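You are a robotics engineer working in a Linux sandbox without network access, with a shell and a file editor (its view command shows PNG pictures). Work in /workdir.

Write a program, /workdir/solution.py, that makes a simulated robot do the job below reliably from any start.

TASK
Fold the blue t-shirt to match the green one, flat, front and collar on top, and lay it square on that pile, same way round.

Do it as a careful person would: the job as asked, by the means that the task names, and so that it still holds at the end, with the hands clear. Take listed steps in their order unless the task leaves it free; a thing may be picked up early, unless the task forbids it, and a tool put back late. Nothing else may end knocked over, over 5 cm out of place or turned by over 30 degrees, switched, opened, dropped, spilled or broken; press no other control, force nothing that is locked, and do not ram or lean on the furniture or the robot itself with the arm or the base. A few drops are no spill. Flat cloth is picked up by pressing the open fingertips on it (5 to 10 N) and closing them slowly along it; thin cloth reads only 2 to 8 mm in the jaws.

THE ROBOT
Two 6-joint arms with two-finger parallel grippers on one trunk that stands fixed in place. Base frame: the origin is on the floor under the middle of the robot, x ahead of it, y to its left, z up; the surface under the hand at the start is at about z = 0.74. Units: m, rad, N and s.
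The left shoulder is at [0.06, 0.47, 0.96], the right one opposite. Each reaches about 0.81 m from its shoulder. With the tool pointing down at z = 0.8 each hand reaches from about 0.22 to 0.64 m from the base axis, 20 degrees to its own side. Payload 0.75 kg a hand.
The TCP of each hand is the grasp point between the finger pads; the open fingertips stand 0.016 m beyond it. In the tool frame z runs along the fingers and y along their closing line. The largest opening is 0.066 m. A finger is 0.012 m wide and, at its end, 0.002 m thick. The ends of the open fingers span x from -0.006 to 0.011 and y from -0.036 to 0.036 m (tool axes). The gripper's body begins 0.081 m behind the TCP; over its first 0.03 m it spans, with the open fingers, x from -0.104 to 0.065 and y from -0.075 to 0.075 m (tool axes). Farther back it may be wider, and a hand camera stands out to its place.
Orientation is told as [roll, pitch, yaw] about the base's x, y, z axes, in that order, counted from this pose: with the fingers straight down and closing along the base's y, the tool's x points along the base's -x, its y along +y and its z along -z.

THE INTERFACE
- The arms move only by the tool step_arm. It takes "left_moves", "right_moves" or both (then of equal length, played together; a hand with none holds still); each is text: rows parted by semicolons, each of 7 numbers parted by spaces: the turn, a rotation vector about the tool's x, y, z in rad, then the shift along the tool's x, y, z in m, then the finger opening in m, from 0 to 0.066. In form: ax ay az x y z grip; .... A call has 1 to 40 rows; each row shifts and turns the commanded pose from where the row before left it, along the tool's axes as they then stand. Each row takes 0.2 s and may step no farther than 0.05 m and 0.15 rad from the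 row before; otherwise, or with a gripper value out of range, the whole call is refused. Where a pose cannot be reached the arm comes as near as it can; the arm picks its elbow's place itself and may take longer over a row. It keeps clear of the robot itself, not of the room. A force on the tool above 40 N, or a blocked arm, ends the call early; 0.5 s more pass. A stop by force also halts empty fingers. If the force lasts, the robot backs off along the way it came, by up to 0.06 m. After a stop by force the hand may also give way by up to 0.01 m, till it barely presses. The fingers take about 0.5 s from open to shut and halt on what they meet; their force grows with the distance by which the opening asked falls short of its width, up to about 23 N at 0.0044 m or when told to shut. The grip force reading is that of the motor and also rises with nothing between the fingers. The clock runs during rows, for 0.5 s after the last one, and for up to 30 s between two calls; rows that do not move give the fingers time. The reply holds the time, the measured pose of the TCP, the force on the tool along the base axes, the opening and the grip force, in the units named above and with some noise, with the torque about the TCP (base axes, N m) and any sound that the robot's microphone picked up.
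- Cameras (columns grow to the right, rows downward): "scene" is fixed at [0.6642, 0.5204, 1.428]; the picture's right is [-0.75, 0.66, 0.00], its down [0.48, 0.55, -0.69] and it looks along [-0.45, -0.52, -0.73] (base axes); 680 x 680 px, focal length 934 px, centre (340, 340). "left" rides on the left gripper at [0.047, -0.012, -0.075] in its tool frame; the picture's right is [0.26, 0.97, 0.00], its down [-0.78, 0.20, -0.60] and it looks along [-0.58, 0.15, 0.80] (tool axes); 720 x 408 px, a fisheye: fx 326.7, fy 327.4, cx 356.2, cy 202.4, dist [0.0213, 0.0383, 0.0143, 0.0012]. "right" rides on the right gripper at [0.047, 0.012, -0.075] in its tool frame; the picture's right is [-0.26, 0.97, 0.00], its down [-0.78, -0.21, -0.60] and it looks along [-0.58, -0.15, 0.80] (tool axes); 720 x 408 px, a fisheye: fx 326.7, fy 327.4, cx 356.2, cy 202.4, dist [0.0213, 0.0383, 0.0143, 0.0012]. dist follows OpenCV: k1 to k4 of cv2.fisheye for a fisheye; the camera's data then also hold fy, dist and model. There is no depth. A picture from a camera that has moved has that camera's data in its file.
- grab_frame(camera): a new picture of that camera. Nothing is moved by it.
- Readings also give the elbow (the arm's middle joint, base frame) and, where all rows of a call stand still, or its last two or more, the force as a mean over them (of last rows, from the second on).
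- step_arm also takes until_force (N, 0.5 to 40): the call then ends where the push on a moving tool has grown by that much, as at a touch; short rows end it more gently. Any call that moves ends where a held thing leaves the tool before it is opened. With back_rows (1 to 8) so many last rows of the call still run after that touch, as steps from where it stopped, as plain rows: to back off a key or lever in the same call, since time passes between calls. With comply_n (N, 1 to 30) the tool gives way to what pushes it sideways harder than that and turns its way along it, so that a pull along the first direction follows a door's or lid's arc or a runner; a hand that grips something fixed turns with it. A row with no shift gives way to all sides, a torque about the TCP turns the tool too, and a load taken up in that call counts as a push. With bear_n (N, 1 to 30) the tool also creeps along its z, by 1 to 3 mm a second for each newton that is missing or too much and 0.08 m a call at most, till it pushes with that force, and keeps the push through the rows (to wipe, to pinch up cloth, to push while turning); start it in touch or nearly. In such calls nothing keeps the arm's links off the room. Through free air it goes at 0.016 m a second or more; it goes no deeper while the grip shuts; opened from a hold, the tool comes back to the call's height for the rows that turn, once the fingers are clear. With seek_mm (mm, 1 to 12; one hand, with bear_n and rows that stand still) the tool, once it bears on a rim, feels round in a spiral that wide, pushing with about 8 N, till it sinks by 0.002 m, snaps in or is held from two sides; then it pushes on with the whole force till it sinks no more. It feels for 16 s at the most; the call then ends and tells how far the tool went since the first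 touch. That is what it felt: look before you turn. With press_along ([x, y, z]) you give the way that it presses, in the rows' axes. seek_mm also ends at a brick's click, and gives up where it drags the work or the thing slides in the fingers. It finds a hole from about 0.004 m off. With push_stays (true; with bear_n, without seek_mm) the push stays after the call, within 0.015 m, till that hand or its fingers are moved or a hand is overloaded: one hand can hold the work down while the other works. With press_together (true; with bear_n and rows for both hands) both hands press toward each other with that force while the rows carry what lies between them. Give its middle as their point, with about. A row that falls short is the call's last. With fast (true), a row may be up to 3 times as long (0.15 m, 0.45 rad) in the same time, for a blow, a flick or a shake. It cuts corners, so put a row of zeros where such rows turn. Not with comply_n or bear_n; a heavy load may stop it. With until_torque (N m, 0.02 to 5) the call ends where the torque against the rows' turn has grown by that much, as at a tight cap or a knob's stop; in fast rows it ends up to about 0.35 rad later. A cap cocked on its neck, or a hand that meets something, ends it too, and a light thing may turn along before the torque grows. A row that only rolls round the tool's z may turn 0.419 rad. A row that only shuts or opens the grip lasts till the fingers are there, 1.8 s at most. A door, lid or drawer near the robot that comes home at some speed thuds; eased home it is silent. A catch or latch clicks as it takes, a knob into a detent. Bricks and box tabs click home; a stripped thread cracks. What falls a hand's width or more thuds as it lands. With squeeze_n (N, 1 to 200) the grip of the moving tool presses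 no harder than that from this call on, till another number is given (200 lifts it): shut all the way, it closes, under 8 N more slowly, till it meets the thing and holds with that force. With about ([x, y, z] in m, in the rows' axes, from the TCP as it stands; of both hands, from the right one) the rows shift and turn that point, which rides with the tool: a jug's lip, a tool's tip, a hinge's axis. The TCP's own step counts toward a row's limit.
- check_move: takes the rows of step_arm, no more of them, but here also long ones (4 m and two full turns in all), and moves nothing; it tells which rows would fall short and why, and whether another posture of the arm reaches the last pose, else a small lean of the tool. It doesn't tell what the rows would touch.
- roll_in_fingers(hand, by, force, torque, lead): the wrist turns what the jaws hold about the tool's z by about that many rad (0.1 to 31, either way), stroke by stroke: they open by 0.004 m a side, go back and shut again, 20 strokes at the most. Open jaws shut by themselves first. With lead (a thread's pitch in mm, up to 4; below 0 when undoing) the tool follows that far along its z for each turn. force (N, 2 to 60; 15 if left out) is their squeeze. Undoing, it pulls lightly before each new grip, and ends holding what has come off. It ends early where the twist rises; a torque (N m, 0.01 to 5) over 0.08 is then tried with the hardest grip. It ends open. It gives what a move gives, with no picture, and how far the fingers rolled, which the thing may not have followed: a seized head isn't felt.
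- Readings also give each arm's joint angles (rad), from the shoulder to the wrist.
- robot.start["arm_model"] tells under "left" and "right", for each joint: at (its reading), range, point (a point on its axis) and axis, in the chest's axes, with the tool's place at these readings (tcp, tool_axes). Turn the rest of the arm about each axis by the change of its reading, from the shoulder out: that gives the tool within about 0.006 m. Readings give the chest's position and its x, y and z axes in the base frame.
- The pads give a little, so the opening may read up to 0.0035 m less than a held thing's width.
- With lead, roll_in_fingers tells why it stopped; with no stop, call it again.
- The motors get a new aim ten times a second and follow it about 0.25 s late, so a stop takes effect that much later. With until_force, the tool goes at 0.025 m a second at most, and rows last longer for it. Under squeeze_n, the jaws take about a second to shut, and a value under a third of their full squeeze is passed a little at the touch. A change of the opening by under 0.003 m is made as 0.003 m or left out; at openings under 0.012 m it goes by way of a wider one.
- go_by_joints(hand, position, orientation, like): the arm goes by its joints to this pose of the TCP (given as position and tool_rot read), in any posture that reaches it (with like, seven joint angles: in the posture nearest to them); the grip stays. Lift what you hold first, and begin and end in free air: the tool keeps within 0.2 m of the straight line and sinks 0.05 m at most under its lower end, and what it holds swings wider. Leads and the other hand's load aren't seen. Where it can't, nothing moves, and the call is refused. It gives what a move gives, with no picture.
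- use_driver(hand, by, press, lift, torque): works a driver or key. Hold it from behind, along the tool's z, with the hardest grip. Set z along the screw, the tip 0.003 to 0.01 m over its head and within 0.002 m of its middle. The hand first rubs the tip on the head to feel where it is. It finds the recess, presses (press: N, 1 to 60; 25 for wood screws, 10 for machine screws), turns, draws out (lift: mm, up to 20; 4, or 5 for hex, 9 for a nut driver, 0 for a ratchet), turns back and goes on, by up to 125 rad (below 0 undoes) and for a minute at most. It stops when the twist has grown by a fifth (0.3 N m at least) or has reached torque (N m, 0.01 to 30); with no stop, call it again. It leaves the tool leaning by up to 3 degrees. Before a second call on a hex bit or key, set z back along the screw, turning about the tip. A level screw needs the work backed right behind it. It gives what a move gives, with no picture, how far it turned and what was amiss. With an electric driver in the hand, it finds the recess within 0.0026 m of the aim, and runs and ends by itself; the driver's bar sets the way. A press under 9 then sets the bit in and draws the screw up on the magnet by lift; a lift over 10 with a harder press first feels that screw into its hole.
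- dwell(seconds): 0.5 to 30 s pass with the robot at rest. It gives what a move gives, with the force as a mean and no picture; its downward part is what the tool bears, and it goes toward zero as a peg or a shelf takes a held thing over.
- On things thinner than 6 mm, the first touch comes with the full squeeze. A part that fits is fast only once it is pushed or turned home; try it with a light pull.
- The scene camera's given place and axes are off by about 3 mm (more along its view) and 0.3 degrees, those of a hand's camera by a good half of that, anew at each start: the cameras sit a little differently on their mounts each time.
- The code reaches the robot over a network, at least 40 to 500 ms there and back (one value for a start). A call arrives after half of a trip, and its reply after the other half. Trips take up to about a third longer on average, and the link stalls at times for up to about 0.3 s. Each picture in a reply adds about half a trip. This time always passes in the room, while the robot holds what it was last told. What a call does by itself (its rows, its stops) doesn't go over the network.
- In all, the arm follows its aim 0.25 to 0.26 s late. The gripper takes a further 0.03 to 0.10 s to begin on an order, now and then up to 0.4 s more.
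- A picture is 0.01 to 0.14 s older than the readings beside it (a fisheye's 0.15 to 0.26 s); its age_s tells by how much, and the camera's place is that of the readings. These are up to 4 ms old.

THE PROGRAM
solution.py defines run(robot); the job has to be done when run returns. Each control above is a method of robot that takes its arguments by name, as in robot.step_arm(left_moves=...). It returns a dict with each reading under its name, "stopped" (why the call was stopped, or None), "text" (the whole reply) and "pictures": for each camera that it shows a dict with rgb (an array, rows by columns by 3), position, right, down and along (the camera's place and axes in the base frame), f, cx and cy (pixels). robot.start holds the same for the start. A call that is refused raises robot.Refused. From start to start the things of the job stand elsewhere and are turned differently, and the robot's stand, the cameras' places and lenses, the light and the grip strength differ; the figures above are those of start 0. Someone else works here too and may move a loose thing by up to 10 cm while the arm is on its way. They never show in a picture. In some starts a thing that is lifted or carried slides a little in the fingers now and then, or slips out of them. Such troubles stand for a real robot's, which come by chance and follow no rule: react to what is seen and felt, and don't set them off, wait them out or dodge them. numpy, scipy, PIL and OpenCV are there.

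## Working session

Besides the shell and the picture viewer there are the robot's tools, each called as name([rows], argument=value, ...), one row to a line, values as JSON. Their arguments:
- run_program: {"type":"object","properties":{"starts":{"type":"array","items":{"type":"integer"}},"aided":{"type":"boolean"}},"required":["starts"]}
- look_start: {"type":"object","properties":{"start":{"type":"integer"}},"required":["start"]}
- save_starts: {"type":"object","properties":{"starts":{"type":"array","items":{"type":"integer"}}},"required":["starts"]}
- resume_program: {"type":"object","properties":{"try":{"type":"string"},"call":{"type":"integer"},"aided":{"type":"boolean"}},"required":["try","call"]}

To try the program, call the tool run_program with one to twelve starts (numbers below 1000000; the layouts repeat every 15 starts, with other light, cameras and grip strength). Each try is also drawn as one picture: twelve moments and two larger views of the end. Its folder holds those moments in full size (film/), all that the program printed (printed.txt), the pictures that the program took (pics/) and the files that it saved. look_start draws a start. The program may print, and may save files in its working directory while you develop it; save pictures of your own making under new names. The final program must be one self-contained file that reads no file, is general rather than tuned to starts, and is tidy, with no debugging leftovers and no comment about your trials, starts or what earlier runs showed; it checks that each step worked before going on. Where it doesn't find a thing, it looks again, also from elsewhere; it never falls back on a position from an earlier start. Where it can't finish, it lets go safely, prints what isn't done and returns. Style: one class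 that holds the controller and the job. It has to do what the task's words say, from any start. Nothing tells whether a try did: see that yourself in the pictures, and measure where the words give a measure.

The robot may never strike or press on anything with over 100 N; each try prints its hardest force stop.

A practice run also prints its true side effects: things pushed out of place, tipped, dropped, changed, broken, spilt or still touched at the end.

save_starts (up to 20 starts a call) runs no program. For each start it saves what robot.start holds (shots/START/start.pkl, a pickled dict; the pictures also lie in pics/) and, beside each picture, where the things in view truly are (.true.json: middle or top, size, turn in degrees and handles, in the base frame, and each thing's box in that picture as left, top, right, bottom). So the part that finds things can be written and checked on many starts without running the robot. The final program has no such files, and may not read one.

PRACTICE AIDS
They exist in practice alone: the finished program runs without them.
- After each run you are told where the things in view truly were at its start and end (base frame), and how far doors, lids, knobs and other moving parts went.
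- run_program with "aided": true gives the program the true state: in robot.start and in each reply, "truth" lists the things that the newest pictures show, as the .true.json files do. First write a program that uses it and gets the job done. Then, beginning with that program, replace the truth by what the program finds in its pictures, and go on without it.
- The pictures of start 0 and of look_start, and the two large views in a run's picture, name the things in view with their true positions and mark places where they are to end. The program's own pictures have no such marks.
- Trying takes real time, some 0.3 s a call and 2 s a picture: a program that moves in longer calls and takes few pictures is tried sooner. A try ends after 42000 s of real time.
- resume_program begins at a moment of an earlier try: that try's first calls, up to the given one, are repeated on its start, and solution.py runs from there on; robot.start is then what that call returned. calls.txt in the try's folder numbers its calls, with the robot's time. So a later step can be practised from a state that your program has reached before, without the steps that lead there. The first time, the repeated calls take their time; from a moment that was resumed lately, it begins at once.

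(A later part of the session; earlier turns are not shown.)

View /tmp/b.png

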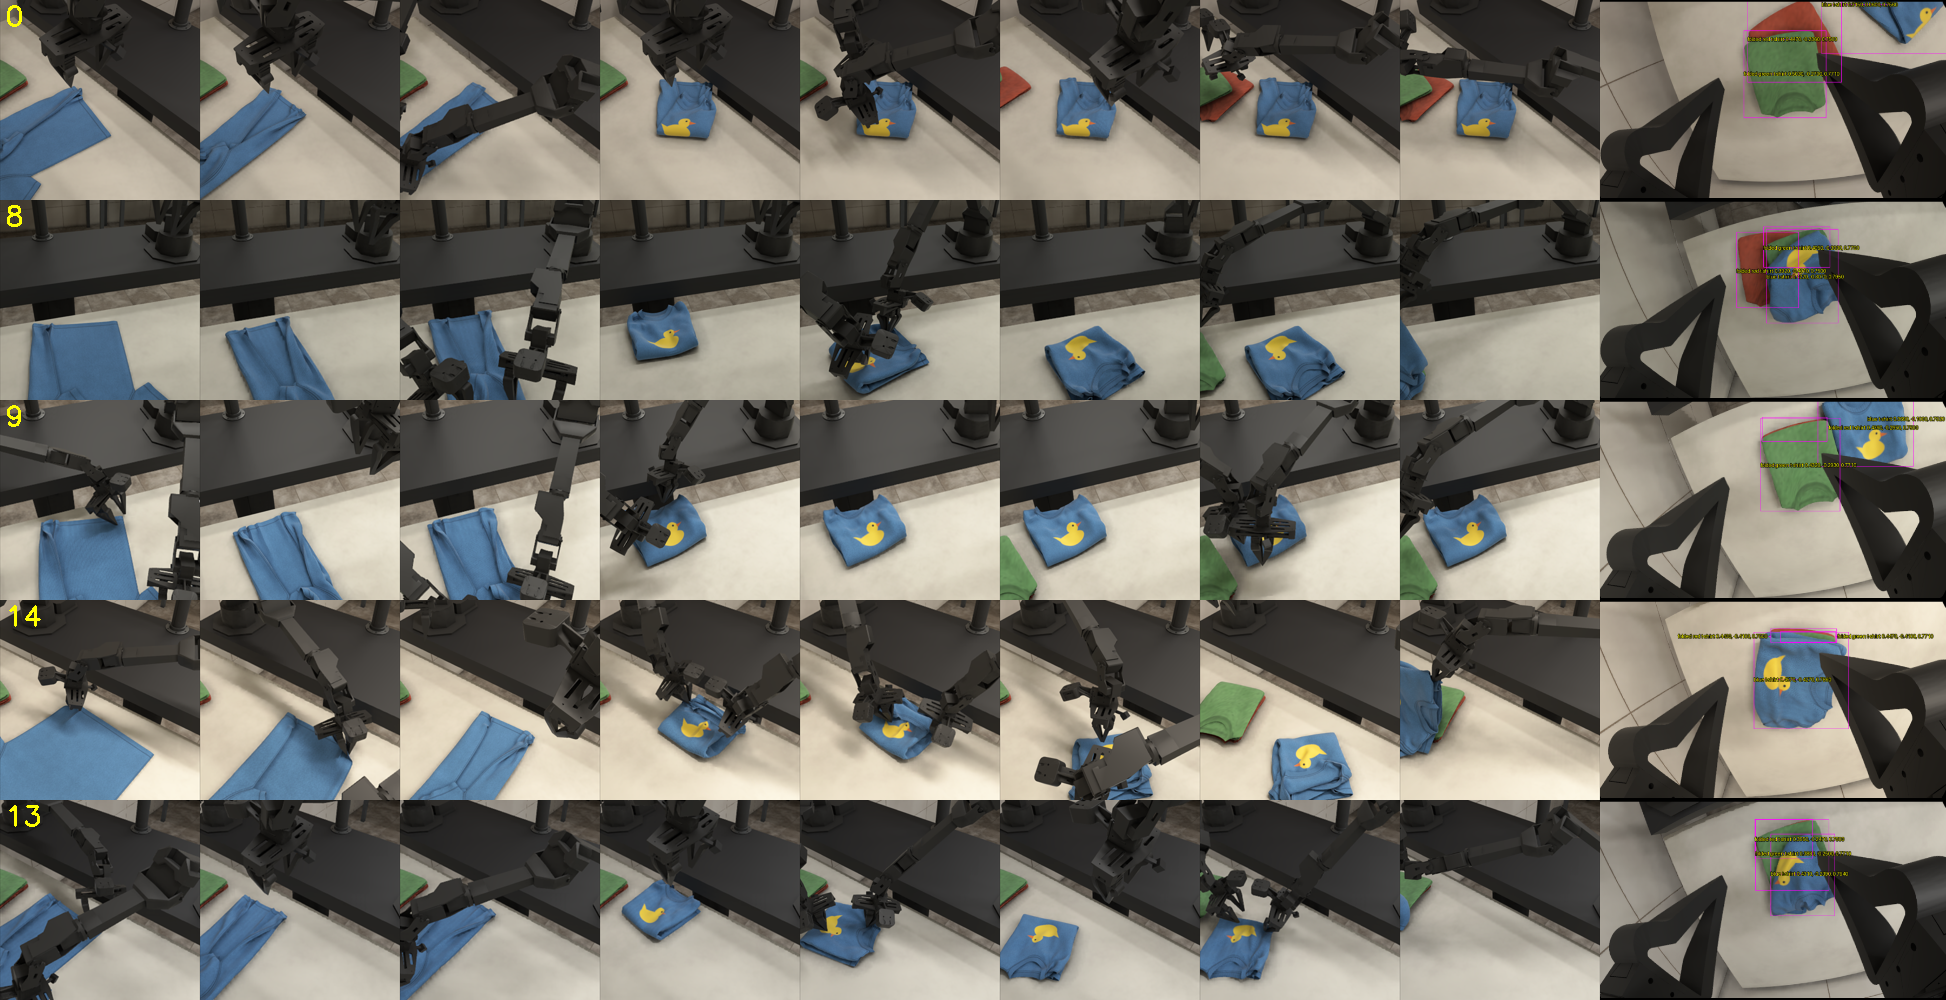

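```bash
cd /workdir; for k in 12 5 7 1 10 0 8 9 14 13; do echo "=== $k"; grep -h "ends\|hem end\|SHORT\|^P[0-3]\|work\|side\|^T.*offset\|^Tx*shut\|^in[01]\|^out[01]\|^[CH]x*shut" runs/010_start$k/log.txt | sed 's/np.float64//; s/ w=[0-9]*//; s/rerr=\[[^]]*\]//' | cut -c1-170; done
```

```text
=== 12
  ends [0.271  0.0065] 2.1 W 0.181 0.173 L 0.427
Hshut    c=54 t=60.5 l tip=[0.285, 0.069, 0.748] rot=[-88, 2, -34] err=[7, -4, 11]  F=[-0.23, 2.42, 11.08] o=0.0044 
Hshut    c=54 t=60.5 r tip=[0.282, -0.055, 0.75] rot=[92, 0, 35] err=[3, 5, 13]  F=[-1.16, -2.45, 9.56] o=0.0034 
hem end 0.22113308695050138
work (array([ 0.43072481, -0.20046004]), (0.2617993877991494)) packet 0.37 0.09889731501714515
  ends [0.351 0.017] 0.3 W 0.18 0.172 L 0.211
  ends [0.4155 0.168 ] -93.1 W 0.177 0.178 L 0.21
P0 {'green': ([0.514, -0.313, 0.771], -2.0), 'red': ([0.513, -0.324, 0.75], -5.0)}
in side 1 psi [30. 17.] move [-0.083  0.113] e -0.0675
in0      c=91 t=106.3 r tip=[0.577, -0.416, 0.747] rot=[88, 0, 21] err=[-1, 2, -1]  F=[3.2, -0.6, 0.8] o=0.0659 
in1      c=94 t=109.2 r tip=[0.526, -0.289, 0.747] rot=[105, -5, 20] err=[3, -7, -1]  F=[6.7, -4.6, 5.0] o=0.0659 
P1 {'green': ([0.458, -0.189, 0.771], 2.0), 'red': ([0.459, -0.195, 0.75], -1.0)}
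  ends [0.487  0.1055] -173.9 W 0.179 0.178 L 0.21
T offset left [-2. -2.]
T offset right [-0. -6.]
Tshut    c=113 t=129.4 l tip=[0.468, 0.16, 0.753] rot=[-84, 5, -34] err=[6, -5, 15]  F=[-2.27, 0.89, 10.9] o=0.0046 
Tshut    c=113 t=129.4 r tip=[0.485, 0.039, 0.752] rot=[97, -3, 34] err=[0, 4, 14]  F=[2.4, 1.86, 4.43] o=0.0059 
SHORT    c=120 t=136.1 l tip=[0.489, 0.046, 1.028] rot=[-83, 47, -44] err=[-91, 162, 7]  F=[-0.5, -2.6, 1.7] o=0.0042 
SHORT    c=124 t=138.1 l tip=[0.488, 0.044, 1.025] rot=[-84, 47, -45] err=[-9, 163, 87]  F=[-1.2, -1.2, 1.0] o=0.0042 
SHORT    c=128 t=142.6 l tip=[0.485, -0.097, 0.917] rot=[-83, 23, -34] err=[113, 26, 113]  F=[-2.3, 2.2, -1.8] o=0.0042 stopped in row 12 (right hand): the arm was blocke
SHORT    c=128 t=142.6 r tip=[0.514, -0.166, 0.963] rot=[88, 24, 25] err=[137, 95, 159]  F=[-2.5, -1.2, -2.7] o=0.0055 stopped in row 12 (right hand): the arm was blocked
P2 {'green': ([0.458, -0.189, 0.771], 2.0), 'red': ([0.459, -0.195, 0.75], -1.0)}
out side -1 psi [24. -4.] move [ 0.056 -0.124] e -0.039074158963624595
out0     c=145 t=162.0 r tip=[0.418, -0.08, 0.746] rot=[-88, 1, -19] err=[2, 8, -2]  F=[5.0, 10.8, 0.7] o=0.0659 
out1     c=148 t=165.0 r tip=[0.48, -0.202, 0.746] rot=[-92, -1, -20] err=[2, 7, -2]  F=[3.4, 3.5, -0.5] o=0.0659 
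P3 {'green': ([0.493, -0.301, 0.771], -12.0), 'red': ([0.494, -0.303, 0.75], -12.0)}
=== 5
SHORT    c=37 t=48.9 l tip=[0.294, -0.175, 0.749] rot=[-51, 23, -46] err=[0, -10, -30]  F=[-0.8, -0.7, -2.4] o=0.0 
  ends [0.2845 0.004 ] 1.9 W 0.168 0.162 L 0.418
SHORT    c=81 t=98.1 l tip=[0.285, 0.033, 0.76] rot=[-88, 1, -35] err=[4, -9, 23]  F=[-2.53, 3.32, 2.19] o=0.0 stopped in row 1 (right hand): the force on the tool passed
SHORT    c=81 t=98.1 r tip=[0.279, -0.072, 0.752] rot=[95, -2, 34] err=[4, -5, 15]  F=[-8.96, -22.3, 28.78] o=0.047 stopped in row 1 (right hand): the force on the tool p
Hshut    c=82 t=99.7 l tip=[0.285, 0.033, 0.76] rot=[-88, 1, -35] err=[0, 0, 0]  F=[-0.78, 1.03, 0.36] o=0.0 
Hshut    c=82 t=99.7 r tip=[0.279, -0.073, 0.752] rot=[95, -2, 34] err=[0, 0, 0]  F=[1.24, 1.71, 0.84] o=0.0 
SHORT    c=89 t=105.5 l tip=[0.278, 0.049, 0.745] rot=[-88, 1, -32] err=[2, -2, 11]  F=[-0.9, -3.2, 3.2] o=0.0455 stopped in row 6 (right hand): the force on the tool pas
SHORT    c=89 t=105.5 r tip=[0.279, -0.064, 0.75] rot=[93, -1, 34] err=[0, 0, 16]  F=[-2.1, -2.1, 3.3] o=0.0464 stopped in row 6 (right hand): the force on the tool passe
Hxshut   c=92 t=107.8 l tip=[0.277, 0.049, 0.745] rot=[-88, 1, -32] err=[0, 0, 0]  F=[1.64, -2.2, 1.48] o=0.0041 
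Hxshut   c=92 t=107.8 r tip=[0.279, -0.064, 0.751] rot=[93, -1, 34] err=[0, 1, 1]  F=[0.1, -0.71, 4.83] o=0.0026 
hem end 0.23073260830100978
work (array([ 0.39850937, -0.21853877]), (0.2181661564992912)) packet 0.37 0.08510473932675526
  ends [0.343  0.0045] -1.4 W 0.155 0.163 L 0.222
  ends [0.3945 0.151 ] -86.0 W 0.154 0.163 L 0.221
P0 {'green': ([0.44, -0.46, 0.771], 31.0), 'red': ([0.442, -0.471, 0.75], 28.0)}
in side 1 psi [-12. -18.] move [-0.041  0.241] e 0.028709599158354082
in0      c=129 t=153.9 r tip=[0.468, -0.569, 0.745] rot=[120, -9, 18] err=[-1, -7, -3]  F=[7.2, -8.5, 4.6] o=0.0658 
in1      c=132 t=157.8 r tip=[0.391, -0.323, 0.747] rot=[102, -5, 20] err=[-2, 1, -1]  F=[2.9, 0.3, -0.7] o=0.0658 
P1 {'green': ([0.382, -0.222, 0.771], 21.0), 'red': ([0.384, -0.225, 0.75], 19.0)}
  ends [0.475  0.1005] -174.2 W 0.155 0.163 L 0.221
T offset left [-8.  2.]
T offset right [2. 3.]
Tshut    c=151 t=178.9 l tip=[0.445, 0.151, 0.748] rot=[-84, 4, -34] err=[0, -2, 10]  F=[-1.71, 2.0, 9.94] o=0.0067 
Tshut    c=151 t=178.9 r tip=[0.478, 0.058, 0.758] rot=[96, -2, 35] err=[4, 7, 20]  F=[0.6, 0.46, 8.0] o=0.0058 
P2 {'green': ([0.382, -0.222, 0.771], 21.0), 'red': ([0.384, -0.225, 0.75], 19.0)}
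out side -1 psi [-12.  10.] move [ 0.058 -0.238] e 0.015944381791453327
out0     c=183 t=210.1 r tip=[0.354, -0.115, 0.743] rot=[-69, 7, -19] err=[-6, 6, -5]  F=[1.2, 8.5, 2.0] o=0.0658 
out1     c=186 t=214.0 r tip=[0.395, -0.361, 0.743] rot=[-59, 9, -17] err=[-5, 3, -5]  F=[3.1, 2.9, -3.8] o=0.0661 
P3 {'green': ([0.471, -0.417, 0.771], 36.0), 'red': ([0.471, -0.421, 0.75], 34.0)}
=== 7
  ends [ 0.2815 -0.009 ] 7.4 W 0.209 0.17 L 0.42
Hshut    c=65 t=66.2 l tip=[0.299, 0.075, 0.75] rot=[-83, 7, -37] err=[8, -6, 13]  F=[-0.38, 1.8, 11.2] o=0.0044 
Hshut    c=65 t=66.2 r tip=[0.306, -0.082, 0.749] rot=[97, -4, 34] err=[4, 6, 12]  F=[-1.8, -2.28, 9.7] o=0.0037 
hem end 0.2218476673294143
work (array([ 0.39966978, -0.21581469]), (0.2181661564992912)) packet 0.37 0.08757156027658819
  ends [0.3675 0.028 ] 1.3 W 0.188 0.218 L 0.214
  ends [0.3995 0.1675] -81.6 W 0.188 0.217 L 0.215
P0 {'green': ([0.467, -0.42, 0.771], -12.0), 'red': ([0.463, -0.431, 0.75], -15.0)}
in side 1 psi [18. 25.] move [-0.067  0.204] e -0.044088686711933125
in0      c=102 t=108.7 r tip=[0.489, -0.526, 0.745] rot=[78, 4, 21] err=[0, 4, -3]  F=[3.0, -1.3, 0.1] o=0.0659 
in1      c=105 t=112.2 r tip=[0.463, -0.306, 0.745] rot=[102, -5, 20] err=[-2, 0, -3]  F=[2.3, -1.5, 0.2] o=0.0659 
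P1 {'green': ([0.42, -0.214, 0.771], 17.0), 'red': ([0.421, -0.215, 0.75], 14.0)}
  ends [0.486  0.1065] -171.4 W 0.187 0.219 L 0.216
T offset left [ 6. -1.]
T offset right [-1.  9.]
Tshut    c=124 t=132.7 l tip=[0.468, 0.161, 0.758] rot=[-81, 6, -34] err=[8, -9, 20]  F=[-4.13, 1.76, 16.98] o=0.0089 
Tshut    c=124 t=132.7 r tip=[0.488, 0.053, 0.757] rot=[99, -2, 37] err=[4, 7, 19]  F=[-2.69, -2.85, 9.77] o=0.0078 
P2 {'green': ([0.418, -0.213, 0.771], 17.0), 'red': ([0.42, -0.214, 0.75], 14.0)}
out side -1 psi [ 11. -29.] move [ 0.049 -0.207] e -0.0025533655836898254
out0     c=156 t=161.1 r tip=[0.381, -0.109, 0.743] rot=[-72, 6, -19] err=[-5, 7, -5]  F=[2.2, 10.3, 1.3] o=0.0659 
out1     c=159 t=164.6 r tip=[0.483, -0.31, 0.742] rot=[-101, -5, -19] err=[-3, 9, -6]  F=[6.4, 7.4, 1.2] o=0.0659 
P3 {'green': ([0.458, -0.409, 0.771], -15.0), 'red': ([0.456, -0.411, 0.75], -14.0)}
=== 1
  ends [0.2845 0.004 ] 2.8 W 0.207 0.181 L 0.415
Hshut    c=65 t=78.8 l tip=[0.288, 0.082, 0.743] rot=[-88, 2, -34] err=[4, -3, 6]  F=[-1.03, 1.85, 2.65] o=0.0025 
Hshut    c=65 t=78.8 r tip=[0.313, -0.072, 0.75] rot=[93, -1, 34] err=[5, 4, 13]  F=[-1.26, -2.35, 9.5] o=0.0067 
hem end 0.2179264756029351
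work (array([ 0.47854219, -0.12174352]), (0.08726646259971647)) packet 0.37 0.16337010994283213
  ends [0.373 0.001] 5.2 W 0.187 0.217 L 0.199
  ends [0.3735 0.1835] -75.5 W 0.188 0.216 L 0.198
P0 {'green': ([0.572, -0.359, 0.771], -22.0), 'red': ([0.566, -0.362, 0.75], -24.0)}
in side 1 psi [30. 27.] move [-0.093  0.237] e -0.0675
in0      c=102 t=129.6 r tip=[0.596, -0.475, 0.748] rot=[68, 7, 20] err=[0, 4, 0]  F=[-7.8, 0.2, 1.7] o=0.066 
in1      c=105 t=133.8 r tip=[0.555, -0.218, 0.752] rot=[95, -2, 20] err=[1, 0, 4]  F=[-7.3, -2.9, 2.1] o=0.066 
P1 {'green': ([0.491, -0.126, 0.771], 11.0), 'red': ([0.492, -0.125, 0.75], 8.0)}
  ends [0.4355 0.219 ] -151.1 W 0.188 0.212 L 0.182
SHORT    c=118 t=150.6 r tip=[0.47, 0.164, 0.812] rot=[120, 10, 70] err=[1, 0, 27]  F=[0.8, 0.8, 1.0] o=0.066 
T offset left [ 5. -1.]
T offset right [0. 0.]
SHORT    c=121 t=152.2 r tip=[0.469, 0.162, 0.804] rot=[119, 10, 70] err=[2, 2, 66]  F=[1.5, 0.3, 1.7] o=0.056 
Tshut    c=124 t=154.1 l tip=[0.393, 0.264, 0.788] rot=[-61, 17, -30] err=[2, -5, 50]  F=[-0.19, 0.23, 2.03] o=0.0 
Tshut    c=124 t=154.1 r tip=[0.468, 0.162, 0.803] rot=[119, 10, 69] err=[-1, 0, -1]  F=[0.06, -0.05, 1.2] o=0.0 
SHORT    c=127 t=155.7 r tip=[0.468, 0.161, 0.801] rot=[119, 10, 70] err=[-1, -1, 11]  F=[1.8, 1.2, 1.2] o=0.0 
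SHORT    c=128 t=156.8 r tip=[0.467, 0.16, 0.798] rot=[119, 10, 69] err=[-2, -3, 13]  F=[2.2, 2.7, 1.5] o=0.0655 
Tx offset left [ 9. -3.]
Tx offset right [ 5. 30.]
SHORT    c=131 t=158.8 r tip=[0.467, 0.16, 0.798] rot=[119, 11, 70] err=[0, -31, 63]  F=[1.4, 0.8, 0.8] o=0.0555 
Txshut   c=134 t=160.6 l tip=[0.393, 0.262, 0.801] rot=[-61, 16, -29] err=[-1, 0, 66]  F=[-2.34, 1.22, 1.64] o=0.0 
Txshut   c=134 t=160.6 r tip=[0.467, 0.16, 0.797] rot=[119, 11, 70] err=[-1, 0, -1]  F=[0.86, 1.04, 0.82] o=0.0 
SHORT    c=137 t=162.3 r tip=[0.466, 0.159, 0.794] rot=[119, 10, 69] err=[-1, -1, 4]  F=[2.4, 2.1, 0.5] o=0.0 
SHORT    c=138 t=163.8 r tip=[0.465, 0.159, 0.79] rot=[119, 11, 69] err=[-9, -34, 5]  F=[-0.4, 0.7, 1.1] o=0.033 
Txx offset left [ 31. -20.]
Txx offset right [ 6. 17.]
SHORT    c=141 t=165.8 r tip=[0.464, 0.159, 0.789] rot=[119, 11, 69] err=[1, -21, 57]  F=[0.4, -1.2, 1.3] o=0.056 
Txxshut  c=144 t=167.7 l tip=[0.403, 0.253, 0.848] rot=[-61, 16, -29] err=[-12, 12, 116]  F=[-3.15, 1.31, 1.04] o=0.0 
Txxshut  c=144 t=167.7 r tip=[0.464, 0.159, 0.789] rot=[119, 11, 69] err=[0, 0, 0]  F=[1.22, 0.5, 0.57] o=0.0 
SHORT    c=152 t=177.6 l tip=[0.585, -0.037, 1.138] rot=[-79, 55, -34] err=[-19, 15, 112]  F=[-2.4, 3.5, -1.9] o=0.0 
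P2 {'green': ([0.481, -0.119, 0.771], 11.0), 'red': ([0.484, -0.12, 0.75], 8.0)}
out side -1 psi [ 26. -33.] move [ 0.091 -0.24 ] e -0.03061850040694617
out0     c=177 t=202.5 r tip=[0.429, -0.018, 0.748] rot=[-79, 12, -9] err=[-3, 6, 0]  F=[3.5, 7.9, 3.8] o=0.0658 
out1     c=180 t=206.7 r tip=[0.574, -0.23, 0.745] rot=[-111, 2, -13] err=[-8, 23, -3]  F=[5.3, 10.0, 7.0] o=0.066 
P3 {'green': ([0.557, -0.336, 0.771], -22.0), 'red': ([0.554, -0.333, 0.75], -22.0)}
=== 10
SHORT    c=21 t=19.0 l tip=[0.21, 0.094, 0.796] rot=[-42, -20, 19] err=[2, 1, 11]  F=[1.2, -1.0, 1.1] o=0.066 
  ends [ 0.28  -0.012] 5.3 W 0.183 0.201 L 0.415
Hshut    c=65 t=62.2 l tip=[0.286, 0.052, 0.748] rot=[-85, 6, -38] err=[7, -10, 11]  F=[0.81, -0.17, 13.0] o=0.0041 
Hshut    c=65 t=62.2 r tip=[0.303, -0.074, 0.75] rot=[96, -2, 34] err=[2, 3, 13]  F=[-1.91, -2.66, 6.4] o=0.0026 
hem end 0.23300337879731475
work (array([ 0.39637882, -0.21348222]), (0.17453292519943295)) packet 0.37 0.08645699965405053
  ends [ 0.3645 -0.006 ] 3.9 W 0.19 0.201 L 0.218
  ends [0.3985 0.1465] -83.8 W 0.188 0.201 L 0.217
P0 {'green': ([0.421, -0.257, 0.771], 1.0), 'red': ([0.42, -0.266, 0.75], -2.0)}
in side 1 psi [24.  9.] move [-0.025  0.044] e -0.06408307902346454
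in0      c=102 t=106.8 r tip=[0.484, -0.355, 0.751] rot=[91, -1, 21] err=[-3, 3, 3]  F=[-1.8, -0.4, 2.1] o=0.0656 
in1      c=105 t=108.2 r tip=[0.473, -0.302, 0.754] rot=[100, -4, 21] err=[-4, 2, 6]  F=[-4.8, -1.0, 1.0] o=0.0658 
P1 {'green': ([0.399, -0.211, 0.771], 13.0), 'red': ([0.401, -0.212, 0.75], 10.0)}
  ends [0.492 0.111] -161.0 W 0.189 0.198 L 0.218
T offset left [-4.  4.]
T offset right [-1. 31.]
Tshut    c=124 t=126.2 l tip=[0.452, 0.165, 0.75] rot=[-71, 11, -32] err=[4, -10, 12]  F=[-4.65, 1.25, 17.79] o=0.0085 
Tshut    c=124 t=126.2 r tip=[0.512, 0.083, 0.758] rot=[109, 10, 57] err=[4, 7, 20]  F=[3.24, 3.02, 6.77] o=0.0027 
P2 {'green': ([0.399, -0.211, 0.771], 13.0), 'red': ([0.401, -0.212, 0.75], 10.0)}
out side -1 psi [ 19. -12.] move [ 0.022 -0.046] e -0.003999411518330966
out0     c=156 t=152.9 r tip=[0.367, -0.111, 0.742] rot=[-77, 4, -20] err=[-5, 1, -6]  F=[3.5, 7.3, -0.8] o=0.0655 
out1     c=159 t=154.9 r tip=[0.412, -0.152, 0.748] rot=[-88, 0, -20] err=[-3, 2, 0]  F=[-1.5, 0.1, 0.2] o=0.0656 
P3 {'green': ([0.409, -0.248, 0.771], -1.0), 'red': ([0.408, -0.249, 0.75], 0.0)}
=== 0
  ends [0.2815 0.009 ] 3.6 W 0.187 0.137 L 0.419
  ends [0.2465 0.007 ] -1.2 W 0.192 0.138 L 0.417
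Cshut    c=67 t=69.8 l tip=[0.646, 0.087, 0.75] rot=[-36, 29, -21] err=[6, -2, 17]  F=[-7.75, 4.17, 8.7] o=0.0037 
Cshut    c=67 t=69.8 r tip=[0.634, -0.065, 0.742] rot=[34, 28, 20] err=[-4, 12, 9]  F=[-12.35, -5.69, 8.12] o=0.0 
Cxshut   c=75 t=75.4 r tip=[0.63, -0.06, 0.743] rot=[34, 28, 20] err=[-6, 14, 13]  F=[-14.39, -7.44, 9.61] o=0.0 
Cxxshut  c=82 t=81.6 r tip=[0.628, -0.052, 0.742] rot=[34, 28, 21] err=[-6, 17, 15]  F=[-16.25, -6.92, 12.33] o=0.0 
  ends [0.2615 0.0055] 1.3 W 0.185 0.096 L 0.424
work (array([ 0.44323498, -0.19184969]), (0.2617993877991494)) packet 0.44 0.08
  ends [0.3835 0.116 ] -140.3 W 0.152 0.189 L 0.158
SHORT    c=94 t=96.7 l tip=[0.254, 0.085, 0.783] rot=[50, 17, -14] err=[6, -1, 45]  F=[0.2, -1.0, 1.1] o=0.0 
SHORT    c=96 t=97.6 l tip=[0.254, 0.085, 0.781] rot=[50, 17, -14] err=[-211, -6, 39]  F=[0.4, -0.2, 2.3] o=0.0 
  ends [0.3835 0.1155] -140.4 W 0.153 0.188 L 0.158
SHORT    c=101 t=103.2 l tip=[0.4, 0.08, 0.802] rot=[-17, -10, -5] err=[164, 52, 64]  F=[5.4, -5.4, -1.6] o=0.0 
SHORT    c=103 t=104.2 l tip=[0.399, 0.08, 0.8] rot=[-16, -10, -5] err=[-99, 27, 58]  F=[5.7, -4.9, -1.6] o=0.0 
SHORT    c=103 t=104.2 r tip=[0.338, -0.004, 0.854] rot=[-272, -14, 7] err=[-44, -111, 112]  F=[3.3, 5.5, 0.8] o=0.0 
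SHORT    c=109 t=112.9 r tip=[0.381, -0.044, 0.971] rot=[-116, 29, 9] err=[-18, 232, -89]  F=[2.2, 6.1, -0.5] o=0.004 
P0 {'green': ([0.499, -0.256, 0.771], 7.0), 'red': ([0.501, -0.26, 0.75], 5.0)}
in side 1 psi [30.  8.] move [-0.056  0.064] e -0.06669901579120281
SHORT    c=113 t=114.7 r tip=[0.382, -0.046, 0.971] rot=[244, 29, 9] err=[-200, 338, 171]  F=[3.1, 4.7, 0.3] o=0.066 
in0      c=115 t=120.6 r tip=[0.595, -0.351, 0.768] rot=[98, -1, 21] err=[17, -2, 20]  F=[-1.6, -5.4, 11.0] o=0.066 
in1      c=118 t=122.5 r tip=[0.554, -0.275, 0.768] rot=[106, -4, 20] err=[20, -1, 20]  F=[9.9, -3.3, 12.0] o=0.066 
P1 {'green': ([0.497, -0.218, 0.771], -4.0), 'red': ([0.447, -0.169, 0.75], 13.0)}
  ends [0.3835 0.1155] -140.4 W 0.153 0.188 L 0.158
SHORT    c=130 t=137.1 l tip=[0.408, 0.061, 0.895] rot=[-224, -5, 6] err=[-1, -12, 15]  F=[3.5, -3.6, 1.2] o=0.066 
SHORT    c=131 t=137.9 l tip=[0.408, 0.063, 0.889] rot=[-225, -5, 6] err=[-1, -11, 104]  F=[0.7, -0.9, 2.1] o=0.066 
T offset left [-3. -4.]
T offset right [ -6. -16.]
SHORT    c=134 t=139.0 l tip=[0.404, 0.063, 0.87] rot=[-225, -5, 7] err=[2, -10, 132]  F=[0.2, -0.2, 1.7] o=0.061 
Tshut    c=137 t=140.5 l tip=[0.405, 0.063, 0.869] rot=[-225, -5, 8] err=[0, 0, -1]  F=[0.42, -0.13, 1.84] o=0.0 
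Tshut    c=137 t=140.5 r tip=[0.337, 0.136, 0.866] rot=[-49, 40, 15] err=[1, 11, 128]  F=[0.51, 2.67, 1.31] o=0.0 
SHORT    c=140 t=142.0 l tip=[0.405, 0.063, 0.821] rot=[-225, -5, 8] err=[0, 0, 31]  F=[1.2, -1.4, 1.2] o=0.0 
SHORT    c=141 t=143.2 l tip=[0.404, 0.064, 0.819] rot=[-225, -5, 8] err=[-1, -6, 34]  F=[0.6, -0.9, 1.0] o=0.033 
Tx offset left [-3.  1.]
Tx offset right [ -6. -15.]
SHORT    c=144 t=144.8 l tip=[0.404, 0.064, 0.818] rot=[-225, -5, 8] err=[6, -14, 83]  F=[-2.6, 2.3, 0.4] o=0.058 
Txshut   c=147 t=146.1 l tip=[0.404, 0.064, 0.818] rot=[-225, -5, 8] err=[0, 0, 0]  F=[-3.41, 4.3, 0.71] o=0.0 
Txshut   c=147 t=146.1 r tip=[0.335, 0.13, 0.881] rot=[-48, 39, 13] err=[-1, 8, 146]  F=[-1.33, -5.28, -1.17] o=0.0 
SHORT    c=150 t=147.2 l tip=[0.404, 0.063, 0.814] rot=[-225, -5, 8] err=[0, 0, 24]  F=[1.3, -0.3, 1.5] o=0.0 
SHORT    c=150 t=147.2 r tip=[0.335, 0.13, 0.883] rot=[-48, 39, 13] err=[0, 8, 93]  F=[-1.1, -5.8, 0.1] o=0.0 
SHORT    c=151 t=148.5 l tip=[0.403, 0.067, 0.806] rot=[-225, -6, 9] err=[-3, -8, 21]  F=[-3.4, 7.4, 0.7] o=0.016 
Txx offset left [-3.  2.]
Txx offset right [ -4. -16.]
SHORT    c=154 t=150.2 l tip=[0.402, 0.068, 0.802] rot=[-225, -7, 10] err=[9, -12, 70]  F=[-5.3, 7.6, 0.1] o=0.0587 
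Txxshut  c=157 t=151.6 l tip=[0.402, 0.067, 0.802] rot=[-225, -7, 10] err=[0, -1, 0]  F=[-1.85, 2.77, 0.61] o=0.0 
Txxshut  c=157 t=151.6 r tip=[0.334, 0.126, 0.864] rot=[-49, 38, 11] err=[-3, 11, 132]  F=[-2.41, -9.04, 0.08] o=0.0 
SHORT    c=160 t=152.7 r tip=[0.335, 0.124, 0.865] rot=[-49, 38, 10] err=[-3, 9, 75]  F=[0.1, -0.2, 0.3] o=0.0 
SHORT    c=165 t=161.2 l tip=[0.574, -0.162, 1.023] rot=[-114, 48, -80] err=[-51, 18, 2]  F=[-0.7, 2.9, 4.3] o=0.0 
SHORT    c=169 t=162.6 l tip=[0.576, -0.161, 1.021] rot=[-113, 48, -80] err=[34, 13, 82]  F=[-0.2, 2.3, 4.6] o=0.0 
SHORT    c=173 t=163.9 l tip=[0.576, -0.16, 0.984] rot=[-111, 47, -79] err=[159, 5, 180]  F=[0.2, -2.5, -4.6] o=0.0 
SHORT    c=177 t=165.3 l tip=[0.574, -0.161, 0.982] rot=[-111, 47, -79] err=[160, -36, 62]  F=[-0.1, 0.1, -2.5] o=0.0505 
SHORT    c=185 t=171.5 r tip=[0.482, -0.205, 1.114] rot=[1, 5, 1] err=[138, 7, 54]  F=[0.0, -1.1, 0.9] o=0.0633 
P2 {'green': ([0.497, -0.218, 0.771], -4.0), 'red': ([0.447, -0.169, 0.75], 13.0)}
out side -1 psi [ 2. 11.] move [ 0.002 -0.038] e -0.034796762411645574
out0     c=190 t=177.4 r tip=[0.461, -0.102, 0.752] rot=[-93, 2, -17] err=[-8, 12, 4]  F=[0.9, 6.5, 7.3] o=0.066 
out1     c=193 t=178.9 r tip=[0.447, -0.147, 0.755] rot=[-83, 3, -19] err=[-5, 12, 7]  F=[5.7, 10.6, 10.6] o=0.066 
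P3 {'green': ([0.503, -0.27, 0.771], 4.0), 'red': ([0.447, -0.236, 0.75], 22.0)}
=== 8
  ends [ 0.2835 -0.014 ] 7.8 W 0.194 0.159 L 0.422
  ends [ 0.242 -0.001] 2.2 W 0.196 0.16 L 0.419
Cshut    c=62 t=65.5 l tip=[0.646, 0.083, 0.748] rot=[-33, 27, -18] err=[4, -5, 15]  F=[-2.57, 0.77, 7.31] o=0.0032 
Cshut    c=62 t=65.5 r tip=[0.651, -0.043, 0.752] rot=[37, 35, 27] err=[5, 9, 19]  F=[3.5, 3.17, 8.56] o=0.0036 
  ends [ 0.2505 -0.0005] 2.7 W 0.195 0.104 L 0.419
work (array([ 0.39749129, -0.22002737]), (0.2181661564992912)) packet 0.44 0.08
  ends [ 0.405 -0.001] -175.8 W 0.164 0.192 L 0.191
SHORT    c=74 t=85.2 l tip=[0.255, 0.04, 0.78] rot=[41, 14, -16] err=[4, 0, 42]  F=[1.8, -2.0, 2.2] o=0.0 
  ends [ 0.448  -0.0745] 112.9 W 0.164 0.199 L 0.19
P0 {'green': ([0.4, -0.335, 0.771], 2.0), 'red': ([0.4, -0.342, 0.75], 0.0)}
in side 1 psi [-6. 10.] move [-0.003  0.115] e -0.000322621115522533
in0      c=95 t=111.5 r tip=[0.403, -0.433, 0.772] rot=[92, -1, 21] err=[-1, 4, 24]  F=[3.5, -0.4, -0.9] o=0.066 
in1      c=98 t=114.0 r tip=[0.42, -0.319, 0.778] rot=[102, -4, 21] err=[0, 1, 30]  F=[-4.0, -2.0, 1.4] o=0.066 
P1 {'green': ([0.398, -0.225, 0.769], 17.0), 'red': ([0.403, -0.321, 0.75], 3.0)}
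  ends [0.356 0.016] 21.6 W 0.163 0.196 L 0.19
T offset left [3. 7.]
T offset right [-11.  24.]
Tshut    c=117 t=134.8 l tip=[0.364, 0.073, 0.754] rot=[-68, 19, -39] err=[10, -9, 16]  F=[2.51, 0.9, 16.03] o=0.0085 
Tshut    c=117 t=134.8 r tip=[0.374, -0.006, 0.772] rot=[112, -12, 31] err=[1, 3, 34]  F=[0.22, 0.08, 1.43] o=0.0019 
P2 {'green': ([0.398, -0.225, 0.769], 17.0), 'red': ([0.403, -0.321, 0.75], 3.0)}
out side -1 psi [ -8. -15.] move [ 0.002 -0.11 ] e 0.029449857160417148
out0     c=149 t=164.2 r tip=[0.39, -0.119, 0.763] rot=[-73, 5, -20] err=[-7, 0, 15]  F=[4.3, 6.3, -1.9] o=0.0656 
out1     c=152 t=166.6 r tip=[0.421, -0.229, 0.766] rot=[-88, 0, -20] err=[-5, 2, 18]  F=[4.2, 4.1, -1.7] o=0.0656 
P3 {'green': ([0.405, -0.303, 0.77], 7.0), 'red': ([0.392, -0.401, 0.75], -6.0)}
=== 9
  ends [0.2835 0.005 ] 6.1 W 0.205 0.183 L 0.417
  ends [ 0.2475 -0.0015] 1.7 W 0.209 0.181 L 0.418
Cshut    c=62 t=64.1 l tip=[0.624, 0.102, 0.745] rot=[-34, 28, -19] err=[2, -6, 12]  F=[1.02, -1.95, 6.68] o=0.0056 
Cshut    c=62 t=64.1 r tip=[0.656, -0.052, 0.751] rot=[37, 35, 26] err=[2, 10, 18]  F=[-2.34, -0.45, 8.03] o=0.0039 
  ends [ 0.2575 -0.004 ] 1.7 W 0.21 0.128 L 0.414
work (array([ 0.39538325, -0.21942668]), (0.2181661564992912)) packet 0.44 0.08
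  ends [0.393 0.017] -163.2 W 0.189 0.198 L 0.19
SHORT    c=74 t=78.0 l tip=[0.245, 0.028, 0.783] rot=[44, 15, -15] err=[4, -2, 45]  F=[-0.6, 1.4, 5.8] o=0.0 
SHORT    c=76 t=79.0 l tip=[0.244, 0.027, 0.782] rot=[43, 15, -16] err=[-217, -33, 40]  F=[-0.6, 0.0, 17.2] o=0.0 
  ends [0.393 0.017] -163.2 W 0.189 0.198 L 0.19
SHORT    c=81 t=84.6 l tip=[0.385, 0.046, 0.8] rot=[-6, -5, -7] err=[163, 65, 62]  F=[6.1, -5.7, -1.6] o=0.0 
SHORT    c=83 t=85.5 l tip=[0.383, 0.049, 0.795] rot=[-4, -5, -7] err=[-119, -16, 53]  F=[7.1, -6.6, -2.6] o=0.0 
SHORT    c=88 t=91.0 r tip=[0.242, -0.001, 1.088] rot=[-273, -8, 4] err=[-135, 54, 108]  F=[-0.4, -2.5, -0.5] o=0.0 
SHORT    c=89 t=95.2 r tip=[0.291, -0.165, 1.066] rot=[-135, -11, 1] err=[-50, 169, 6]  F=[4.2, 6.3, 2.9] o=0.0342 
P0 {'green': ([0.441, -0.314, 0.771], 3.0), 'red': ([0.442, -0.321, 0.75], 0.0)}
in side 1 psi [18. 10.] move [-0.046  0.095] e -0.04133129080464471
SHORT    c=93 t=96.4 r tip=[0.291, -0.166, 1.066] rot=[225, -11, 1] err=[-198, 283, 266]  F=[4.3, 4.7, 2.5] o=0.0661 
in0      c=95 t=102.5 r tip=[0.489, -0.413, 0.752] rot=[93, -1, 21] err=[1, 1, 4]  F=[3.2, -0.5, -0.2] o=0.0661 
in1      c=98 t=104.5 r tip=[0.457, -0.312, 0.746] rot=[102, -5, 20] err=[-1, -1, -2]  F=[6.1, 0.6, -3.0] o=0.0661 
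P1 {'green': ([0.412, -0.217, 0.771], 16.0), 'red': ([0.414, -0.218, 0.75], 13.0)}
  ends [0.393 0.017] -163.2 W 0.189 0.198 L 0.19
SHORT    c=110 t=117.8 l tip=[0.383, -0.097, 0.897] rot=[-146, 15, -19] err=[-13, -46, 17]  F=[2.0, -3.1, 0.4] o=0.0661 stopped in row 11 (left hand): the force on the to
SHORT    c=110 t=117.8 r tip=[0.362, -0.164, 0.894] rot=[33, 9, 11] err=[-9, -243, 14]  F=[2.1, 2.5, 0.4] o=0.0661 stopped in row 11 (left hand): the force on the tool pa
SHORT    c=111 t=119.4 l tip=[0.433, -0.056, 0.878] rot=[-166, 16, -14] err=[36, -5, 93]  F=[3.9, -4.6, -1.1] o=0.0661 stopped in row 6 (left hand): the arm was blocked (
SHORT    c=111 t=119.4 r tip=[0.369, -0.128, 0.862] rot=[6, 12, 7] err=[-2, -207, 77]  F=[3.5, 3.7, -0.1] o=0.0661 stopped in row 6 (left hand): the arm was blocked (hand
T offset left [-9.  6.]
T offset right [0. 0.]
SHORT    c=114 t=121.0 r tip=[0.365, -0.074, 0.83] rot=[-25, 16, 3] err=[-4, -150, 92]  F=[-14.9, -27.3, -3.9] o=0.063 
Tshut    c=117 t=122.4 l tip=[0.461, -0.02, 0.861] rot=[-194, 17, -9] err=[76, 21, 123]  F=[8.69, 23.55, 4.56] o=0.0 
Tshut    c=117 t=122.4 r tip=[0.366, -0.074, 0.83] rot=[-25, 16, 3] err=[1, 0, 0]  F=[-13.31, -26.38, -3.51] o=0.0 
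SHORT    c=120 t=123.4 l tip=[0.459, -0.017, 0.855] rot=[-193, 16, -8] err=[74, 24, 65]  F=[17.1, 14.3, 3.0] o=0.0 
SHORT    c=120 t=123.4 r tip=[0.364, -0.072, 0.825] rot=[-25, 16, 3] err=[0, 2, 35]  F=[-13.9, -24.3, -0.3] o=0.0 
SHORT    c=121 t=124.7 l tip=[0.458, -0.016, 0.854] rot=[-194, 16, -8] err=[71, 29, 69]  F=[11.8, 16.2, 2.6] o=0.0081 
SHORT    c=121 t=124.7 r tip=[0.364, -0.069, 0.824] rot=[-26, 16, 3] err=[-7, -149, 39]  F=[-11.4, -17.7, -0.7] o=0.0081 
Tx offset left [-10.  39.]
Tx offset right [0. 0.]
SHORT    c=124 t=125.6 l tip=[0.458, -0.017, 0.853] rot=[-194, 16, -8] err=[78, -10, 118]  F=[4.1, -5.4, 0.7] o=0.0641 stopped in row 1 (left hand): the arm was blocked (
SHORT    c=124 t=125.6 r tip=[0.364, -0.069, 0.824] rot=[-26, 16, 3] err=[-3, -141, 89]  F=[0.1, 2.3, 0.4] o=0.0641 stopped in row 1 (left hand): the arm was blocked (han
Txshut   c=127 t=127.0 l tip=[0.458, -0.016, 0.852] rot=[-194, 16, -8] err=[0, 1, -1]  F=[4.29, -6.21, 2.22] o=0.0 
Txshut   c=127 t=127.0 r tip=[0.364, -0.069, 0.824] rot=[-26, 16, 3] err=[0, 0, 0]  F=[0.59, 2.08, -0.7] o=0.0 
SHORT    c=131 t=129.8 l tip=[0.462, 0.009, 0.805] rot=[-218, 15, -2] err=[75, 22, 20]  F=[6.0, 23.4, 7.3] o=0.0333 
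SHORT    c=131 t=129.8 r tip=[0.362, -0.019, 0.774] rot=[-50, 20, 0] err=[-9, -98, -11]  F=[-13.4, -26.3, -6.2] o=0.033 
Txx offset left [4. 8.]
Txx offset right [0. 0.]
SHORT    c=134 t=130.7 l tip=[0.463, 0.009, 0.804] rot=[-218, 15, -2] err=[73, 44, 72]  F=[4.3, -5.3, 1.3] o=0.0633 stopped in row 1 (left hand): the arm was blocked (han
SHORT    c=134 t=130.7 r tip=[0.362, -0.018, 0.774] rot=[-50, 20, 0] err=[-3, -86, 42]  F=[0.6, 1.5, -1.4] o=0.063 stopped in row 1 (left hand): the arm was blocked (hand
Txxshut  c=137 t=132.1 l tip=[0.463, 0.009, 0.803] rot=[-218, 15, -2] err=[0, 0, -1]  F=[4.67, -5.85, 1.14] o=0.0 
Txxshut  c=137 t=132.1 r tip=[0.362, -0.019, 0.774] rot=[-50, 20, 0] err=[0, 0, 0]  F=[0.35, 1.95, -0.85] o=0.0 
P2 {'green': ([0.412, -0.217, 0.771], 16.0), 'red': ([0.414, -0.218, 0.75], 13.0)}
out side -1 psi [  7. -13.] move [ 0.029 -0.097] e 0.002609171247204468
out0     c=170 t=160.2 r tip=[0.383, -0.111, 0.751] rot=[-74, 6, -19] err=[-3, 7, 3]  F=[3.6, 7.2, 7.0] o=0.0655 
out1     c=173 t=162.2 r tip=[0.437, -0.201, 0.75] rot=[-86, 1, -19] err=[-1, 10, 2]  F=[3.0, 7.0, 7.8] o=0.0658 
P3 {'green': ([0.432, -0.293, 0.771], 2.0), 'red': ([0.436, -0.295, 0.75], 1.0)}
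=== 14
  ends [0.278 0.003] 4.1 W 0.189 0.17 L 0.423
  ends [0.241 0.001] 1.9 W 0.194 0.171 L 0.423
Cshut    c=73 t=83.0 l tip=[0.653, 0.069, 0.751] rot=[-33, 31, -21] err=[5, -6, 18]  F=[2.49, -2.02, 7.2] o=0.0029 
Cshut    c=73 t=83.0 r tip=[0.651, -0.055, 0.75] rot=[37, 32, 25] err=[2, 7, 17]  F=[-1.8, -0.05, 5.92] o=0.0038 
  ends [ 0.254 -0.002] 2.9 W 0.192 0.108 L 0.417
work (array([ 0.39635678, -0.22164786]), (0.20943951023931956)) packet 0.44 0.08
  ends [ 0.285  -0.0965] 92.7 W 0.191 0.18 L 0.106
  ends [ 0.455  -0.0565] 122.7 W 0.176 0.198 L 0.115
P0 {'green': ([0.456, -0.423, 0.771], -15.0), 'red': ([0.452, -0.431, 0.75], -18.0)}
in side 1 psi [18. 27.] move [-0.06   0.201] e -0.045805555861754214
in0      c=106 t=126.0 r tip=[0.474, -0.53, 0.746] rot=[75, 5, 21] err=[0, 3, -2]  F=[2.7, -2.4, -0.3] o=0.0658 
in1      c=109 t=129.7 r tip=[0.462, -0.311, 0.752] rot=[102, -4, 20] err=[-1, 1, 4]  F=[-3.9, -1.2, 0.1] o=0.0658 
P1 {'green': ([0.388, -0.225, 0.771], 17.0), 'red': ([0.389, -0.226, 0.75], 14.0)}
  ends [0.332  0.1565] -34.3 W 0.194 0.182 L 0.109
T offset left [-4. -0.]
T offset right [8. 4.]
Tshut    c=128 t=151.1 l tip=[0.39, 0.198, 0.744] rot=[-125, -18, -28] err=[3, 0, 6]  F=[-2.35, 1.61, 3.24] o=0.0041 
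Tshut    c=128 t=151.1 r tip=[0.297, 0.109, 0.752] rot=[56, 19, 28] err=[5, 2, 14]  F=[-1.43, -4.77, 6.36] o=0.0035 
P2 {'green': ([0.388, -0.225, 0.771], 17.0), 'red': ([0.389, -0.226, 0.75], 14.0)}
out side -1 psi [ 18. -32.] move [ 0.068 -0.198] e -0.012673619211691153
out0     c=160 t=182.7 r tip=[0.343, -0.131, 0.743] rot=[-73, 5, -20] err=[-2, 0, -5]  F=[2.9, 5.9, -1.2] o=0.0655 
out1     c=163 t=186.4 r tip=[0.469, -0.318, 0.743] rot=[-105, -6, -19] err=[-2, 3, -5]  F=[4.8, 3.1, 0.0] o=0.0658 
P3 {'green': ([0.447, -0.41, 0.771], -15.0), 'red': ([0.443, -0.41, 0.75], -17.0)}
=== 13
  ends [ 0.2765 -0.0095] 4.7 W 0.188 0.183 L 0.423
  ends [0.243  0.0025] 0.6 W 0.197 0.182 L 0.42
Cshut    c=62 t=87.7 l tip=[0.654, 0.084, 0.749] rot=[-35, 28, -19] err=[5, -4, 16]  F=[-2.21, 0.41, 7.82] o=0.003 
Cshut    c=62 t=87.7 r tip=[0.643, -0.068, 0.748] rot=[36, 30, 22] err=[2, 7, 15]  F=[-2.89, -0.92, 6.83] o=0.0038 
  ends [0.255 0.008] 0.4 W 0.198 0.108 L 0.413
work (array([ 0.39591913, -0.21904606]), (0.2181661564992912)) packet 0.44 0.08
  ends [ 0.3985 -0.0165] 177.1 W 0.186 0.204 L 0.205
SHORT    c=74 t=106.2 l tip=[0.251, 0.041, 0.781] rot=[39, 14, -16] err=[5, 3, 43]  F=[0.8, -1.0, 2.8] o=0.0 
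  ends [ 0.4335 -0.079 ] 109.2 W 0.189 0.2 L 0.205
P0 {'green': ([0.394, -0.259, 0.771], 6.0), 'red': ([0.396, -0.264, 0.75], 3.0)}
in side 1 psi [-12.   6.] move [0.002 0.04 ] e 0.0015296572423371632
in0      c=95 t=136.8 r tip=[0.405, -0.359, 0.777] rot=[96, -2, 21] err=[2, 2, 29]  F=[2.6, 0.4, 0.3] o=0.066 
in1      c=98 t=139.2 r tip=[0.415, -0.319, 0.779] rot=[102, -4, 20] err=[-2, 1, 31]  F=[-4.1, -2.0, 1.1] o=0.066 
P1 {'green': ([0.39, -0.227, 0.771], 15.0), 'red': ([0.395, -0.244, 0.75], 8.0)}
  ends [0.361 0.006] 26.3 W 0.189 0.198 L 0.205
T offset left [1. 1.]
T offset right [-11.  28.]
SHORT    c=114 t=160.4 l tip=[0.346, 0.06, 0.751] rot=[-65, 14, -30] err=[0, -9, 13]  F=[-0.1, -0.7, 11.7] o=0.0508 
Tshut    c=117 t=163.1 l tip=[0.346, 0.063, 0.751] rot=[-64, 11, -24] err=[0, 3, 0]  F=[-2.6, 1.5, 7.9] o=0.0062 
Tshut    c=117 t=163.1 r tip=[0.379, -0.019, 0.775] rot=[116, -15, 30] err=[0, 0, 37]  F=[-3.2, -3.3, 1.4] o=0.0 
Tx offset right [-28.  42.]
Txshut   c=125 t=171.5 r tip=[0.365, 0.003, 0.78] rot=[117, -14, 30] err=[1, 2, 45]  F=[-2.06, -4.82, 6.03] o=0.0 
Txx offset right [-35.  57.]
Txxshut  c=132 t=179.0 r tip=[0.361, 0.022, 0.783] rot=[117, -14, 31] err=[3, 2, 51]  F=[-4.42, -8.44, 11.93] o=0.0 
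P2 {'green': ([0.39, -0.227, 0.771], 15.0), 'red': ([0.395, -0.244, 0.75], 8.0)}
out side -1 psi [-3. -9.] move [ 0.004 -0.032] e 0.03680041855796471
out0     c=164 t=217.0 r tip=[0.395, -0.119, 0.767] rot=[-75, 4, -20] err=[-4, 0, 19]  F=[4.6, 7.2, -1.9] o=0.066 
out1     c=167 t=219.5 r tip=[0.416, -0.153, 0.768] rot=[-83, 1, -21] err=[-3, 0, 20]  F=[6.4, 7.3, -2.2] o=0.066 
P3 {'green': ([0.388, -0.25, 0.771], 4.0), 'red': ([0.395, -0.247, 0.75], 7.0)}
```

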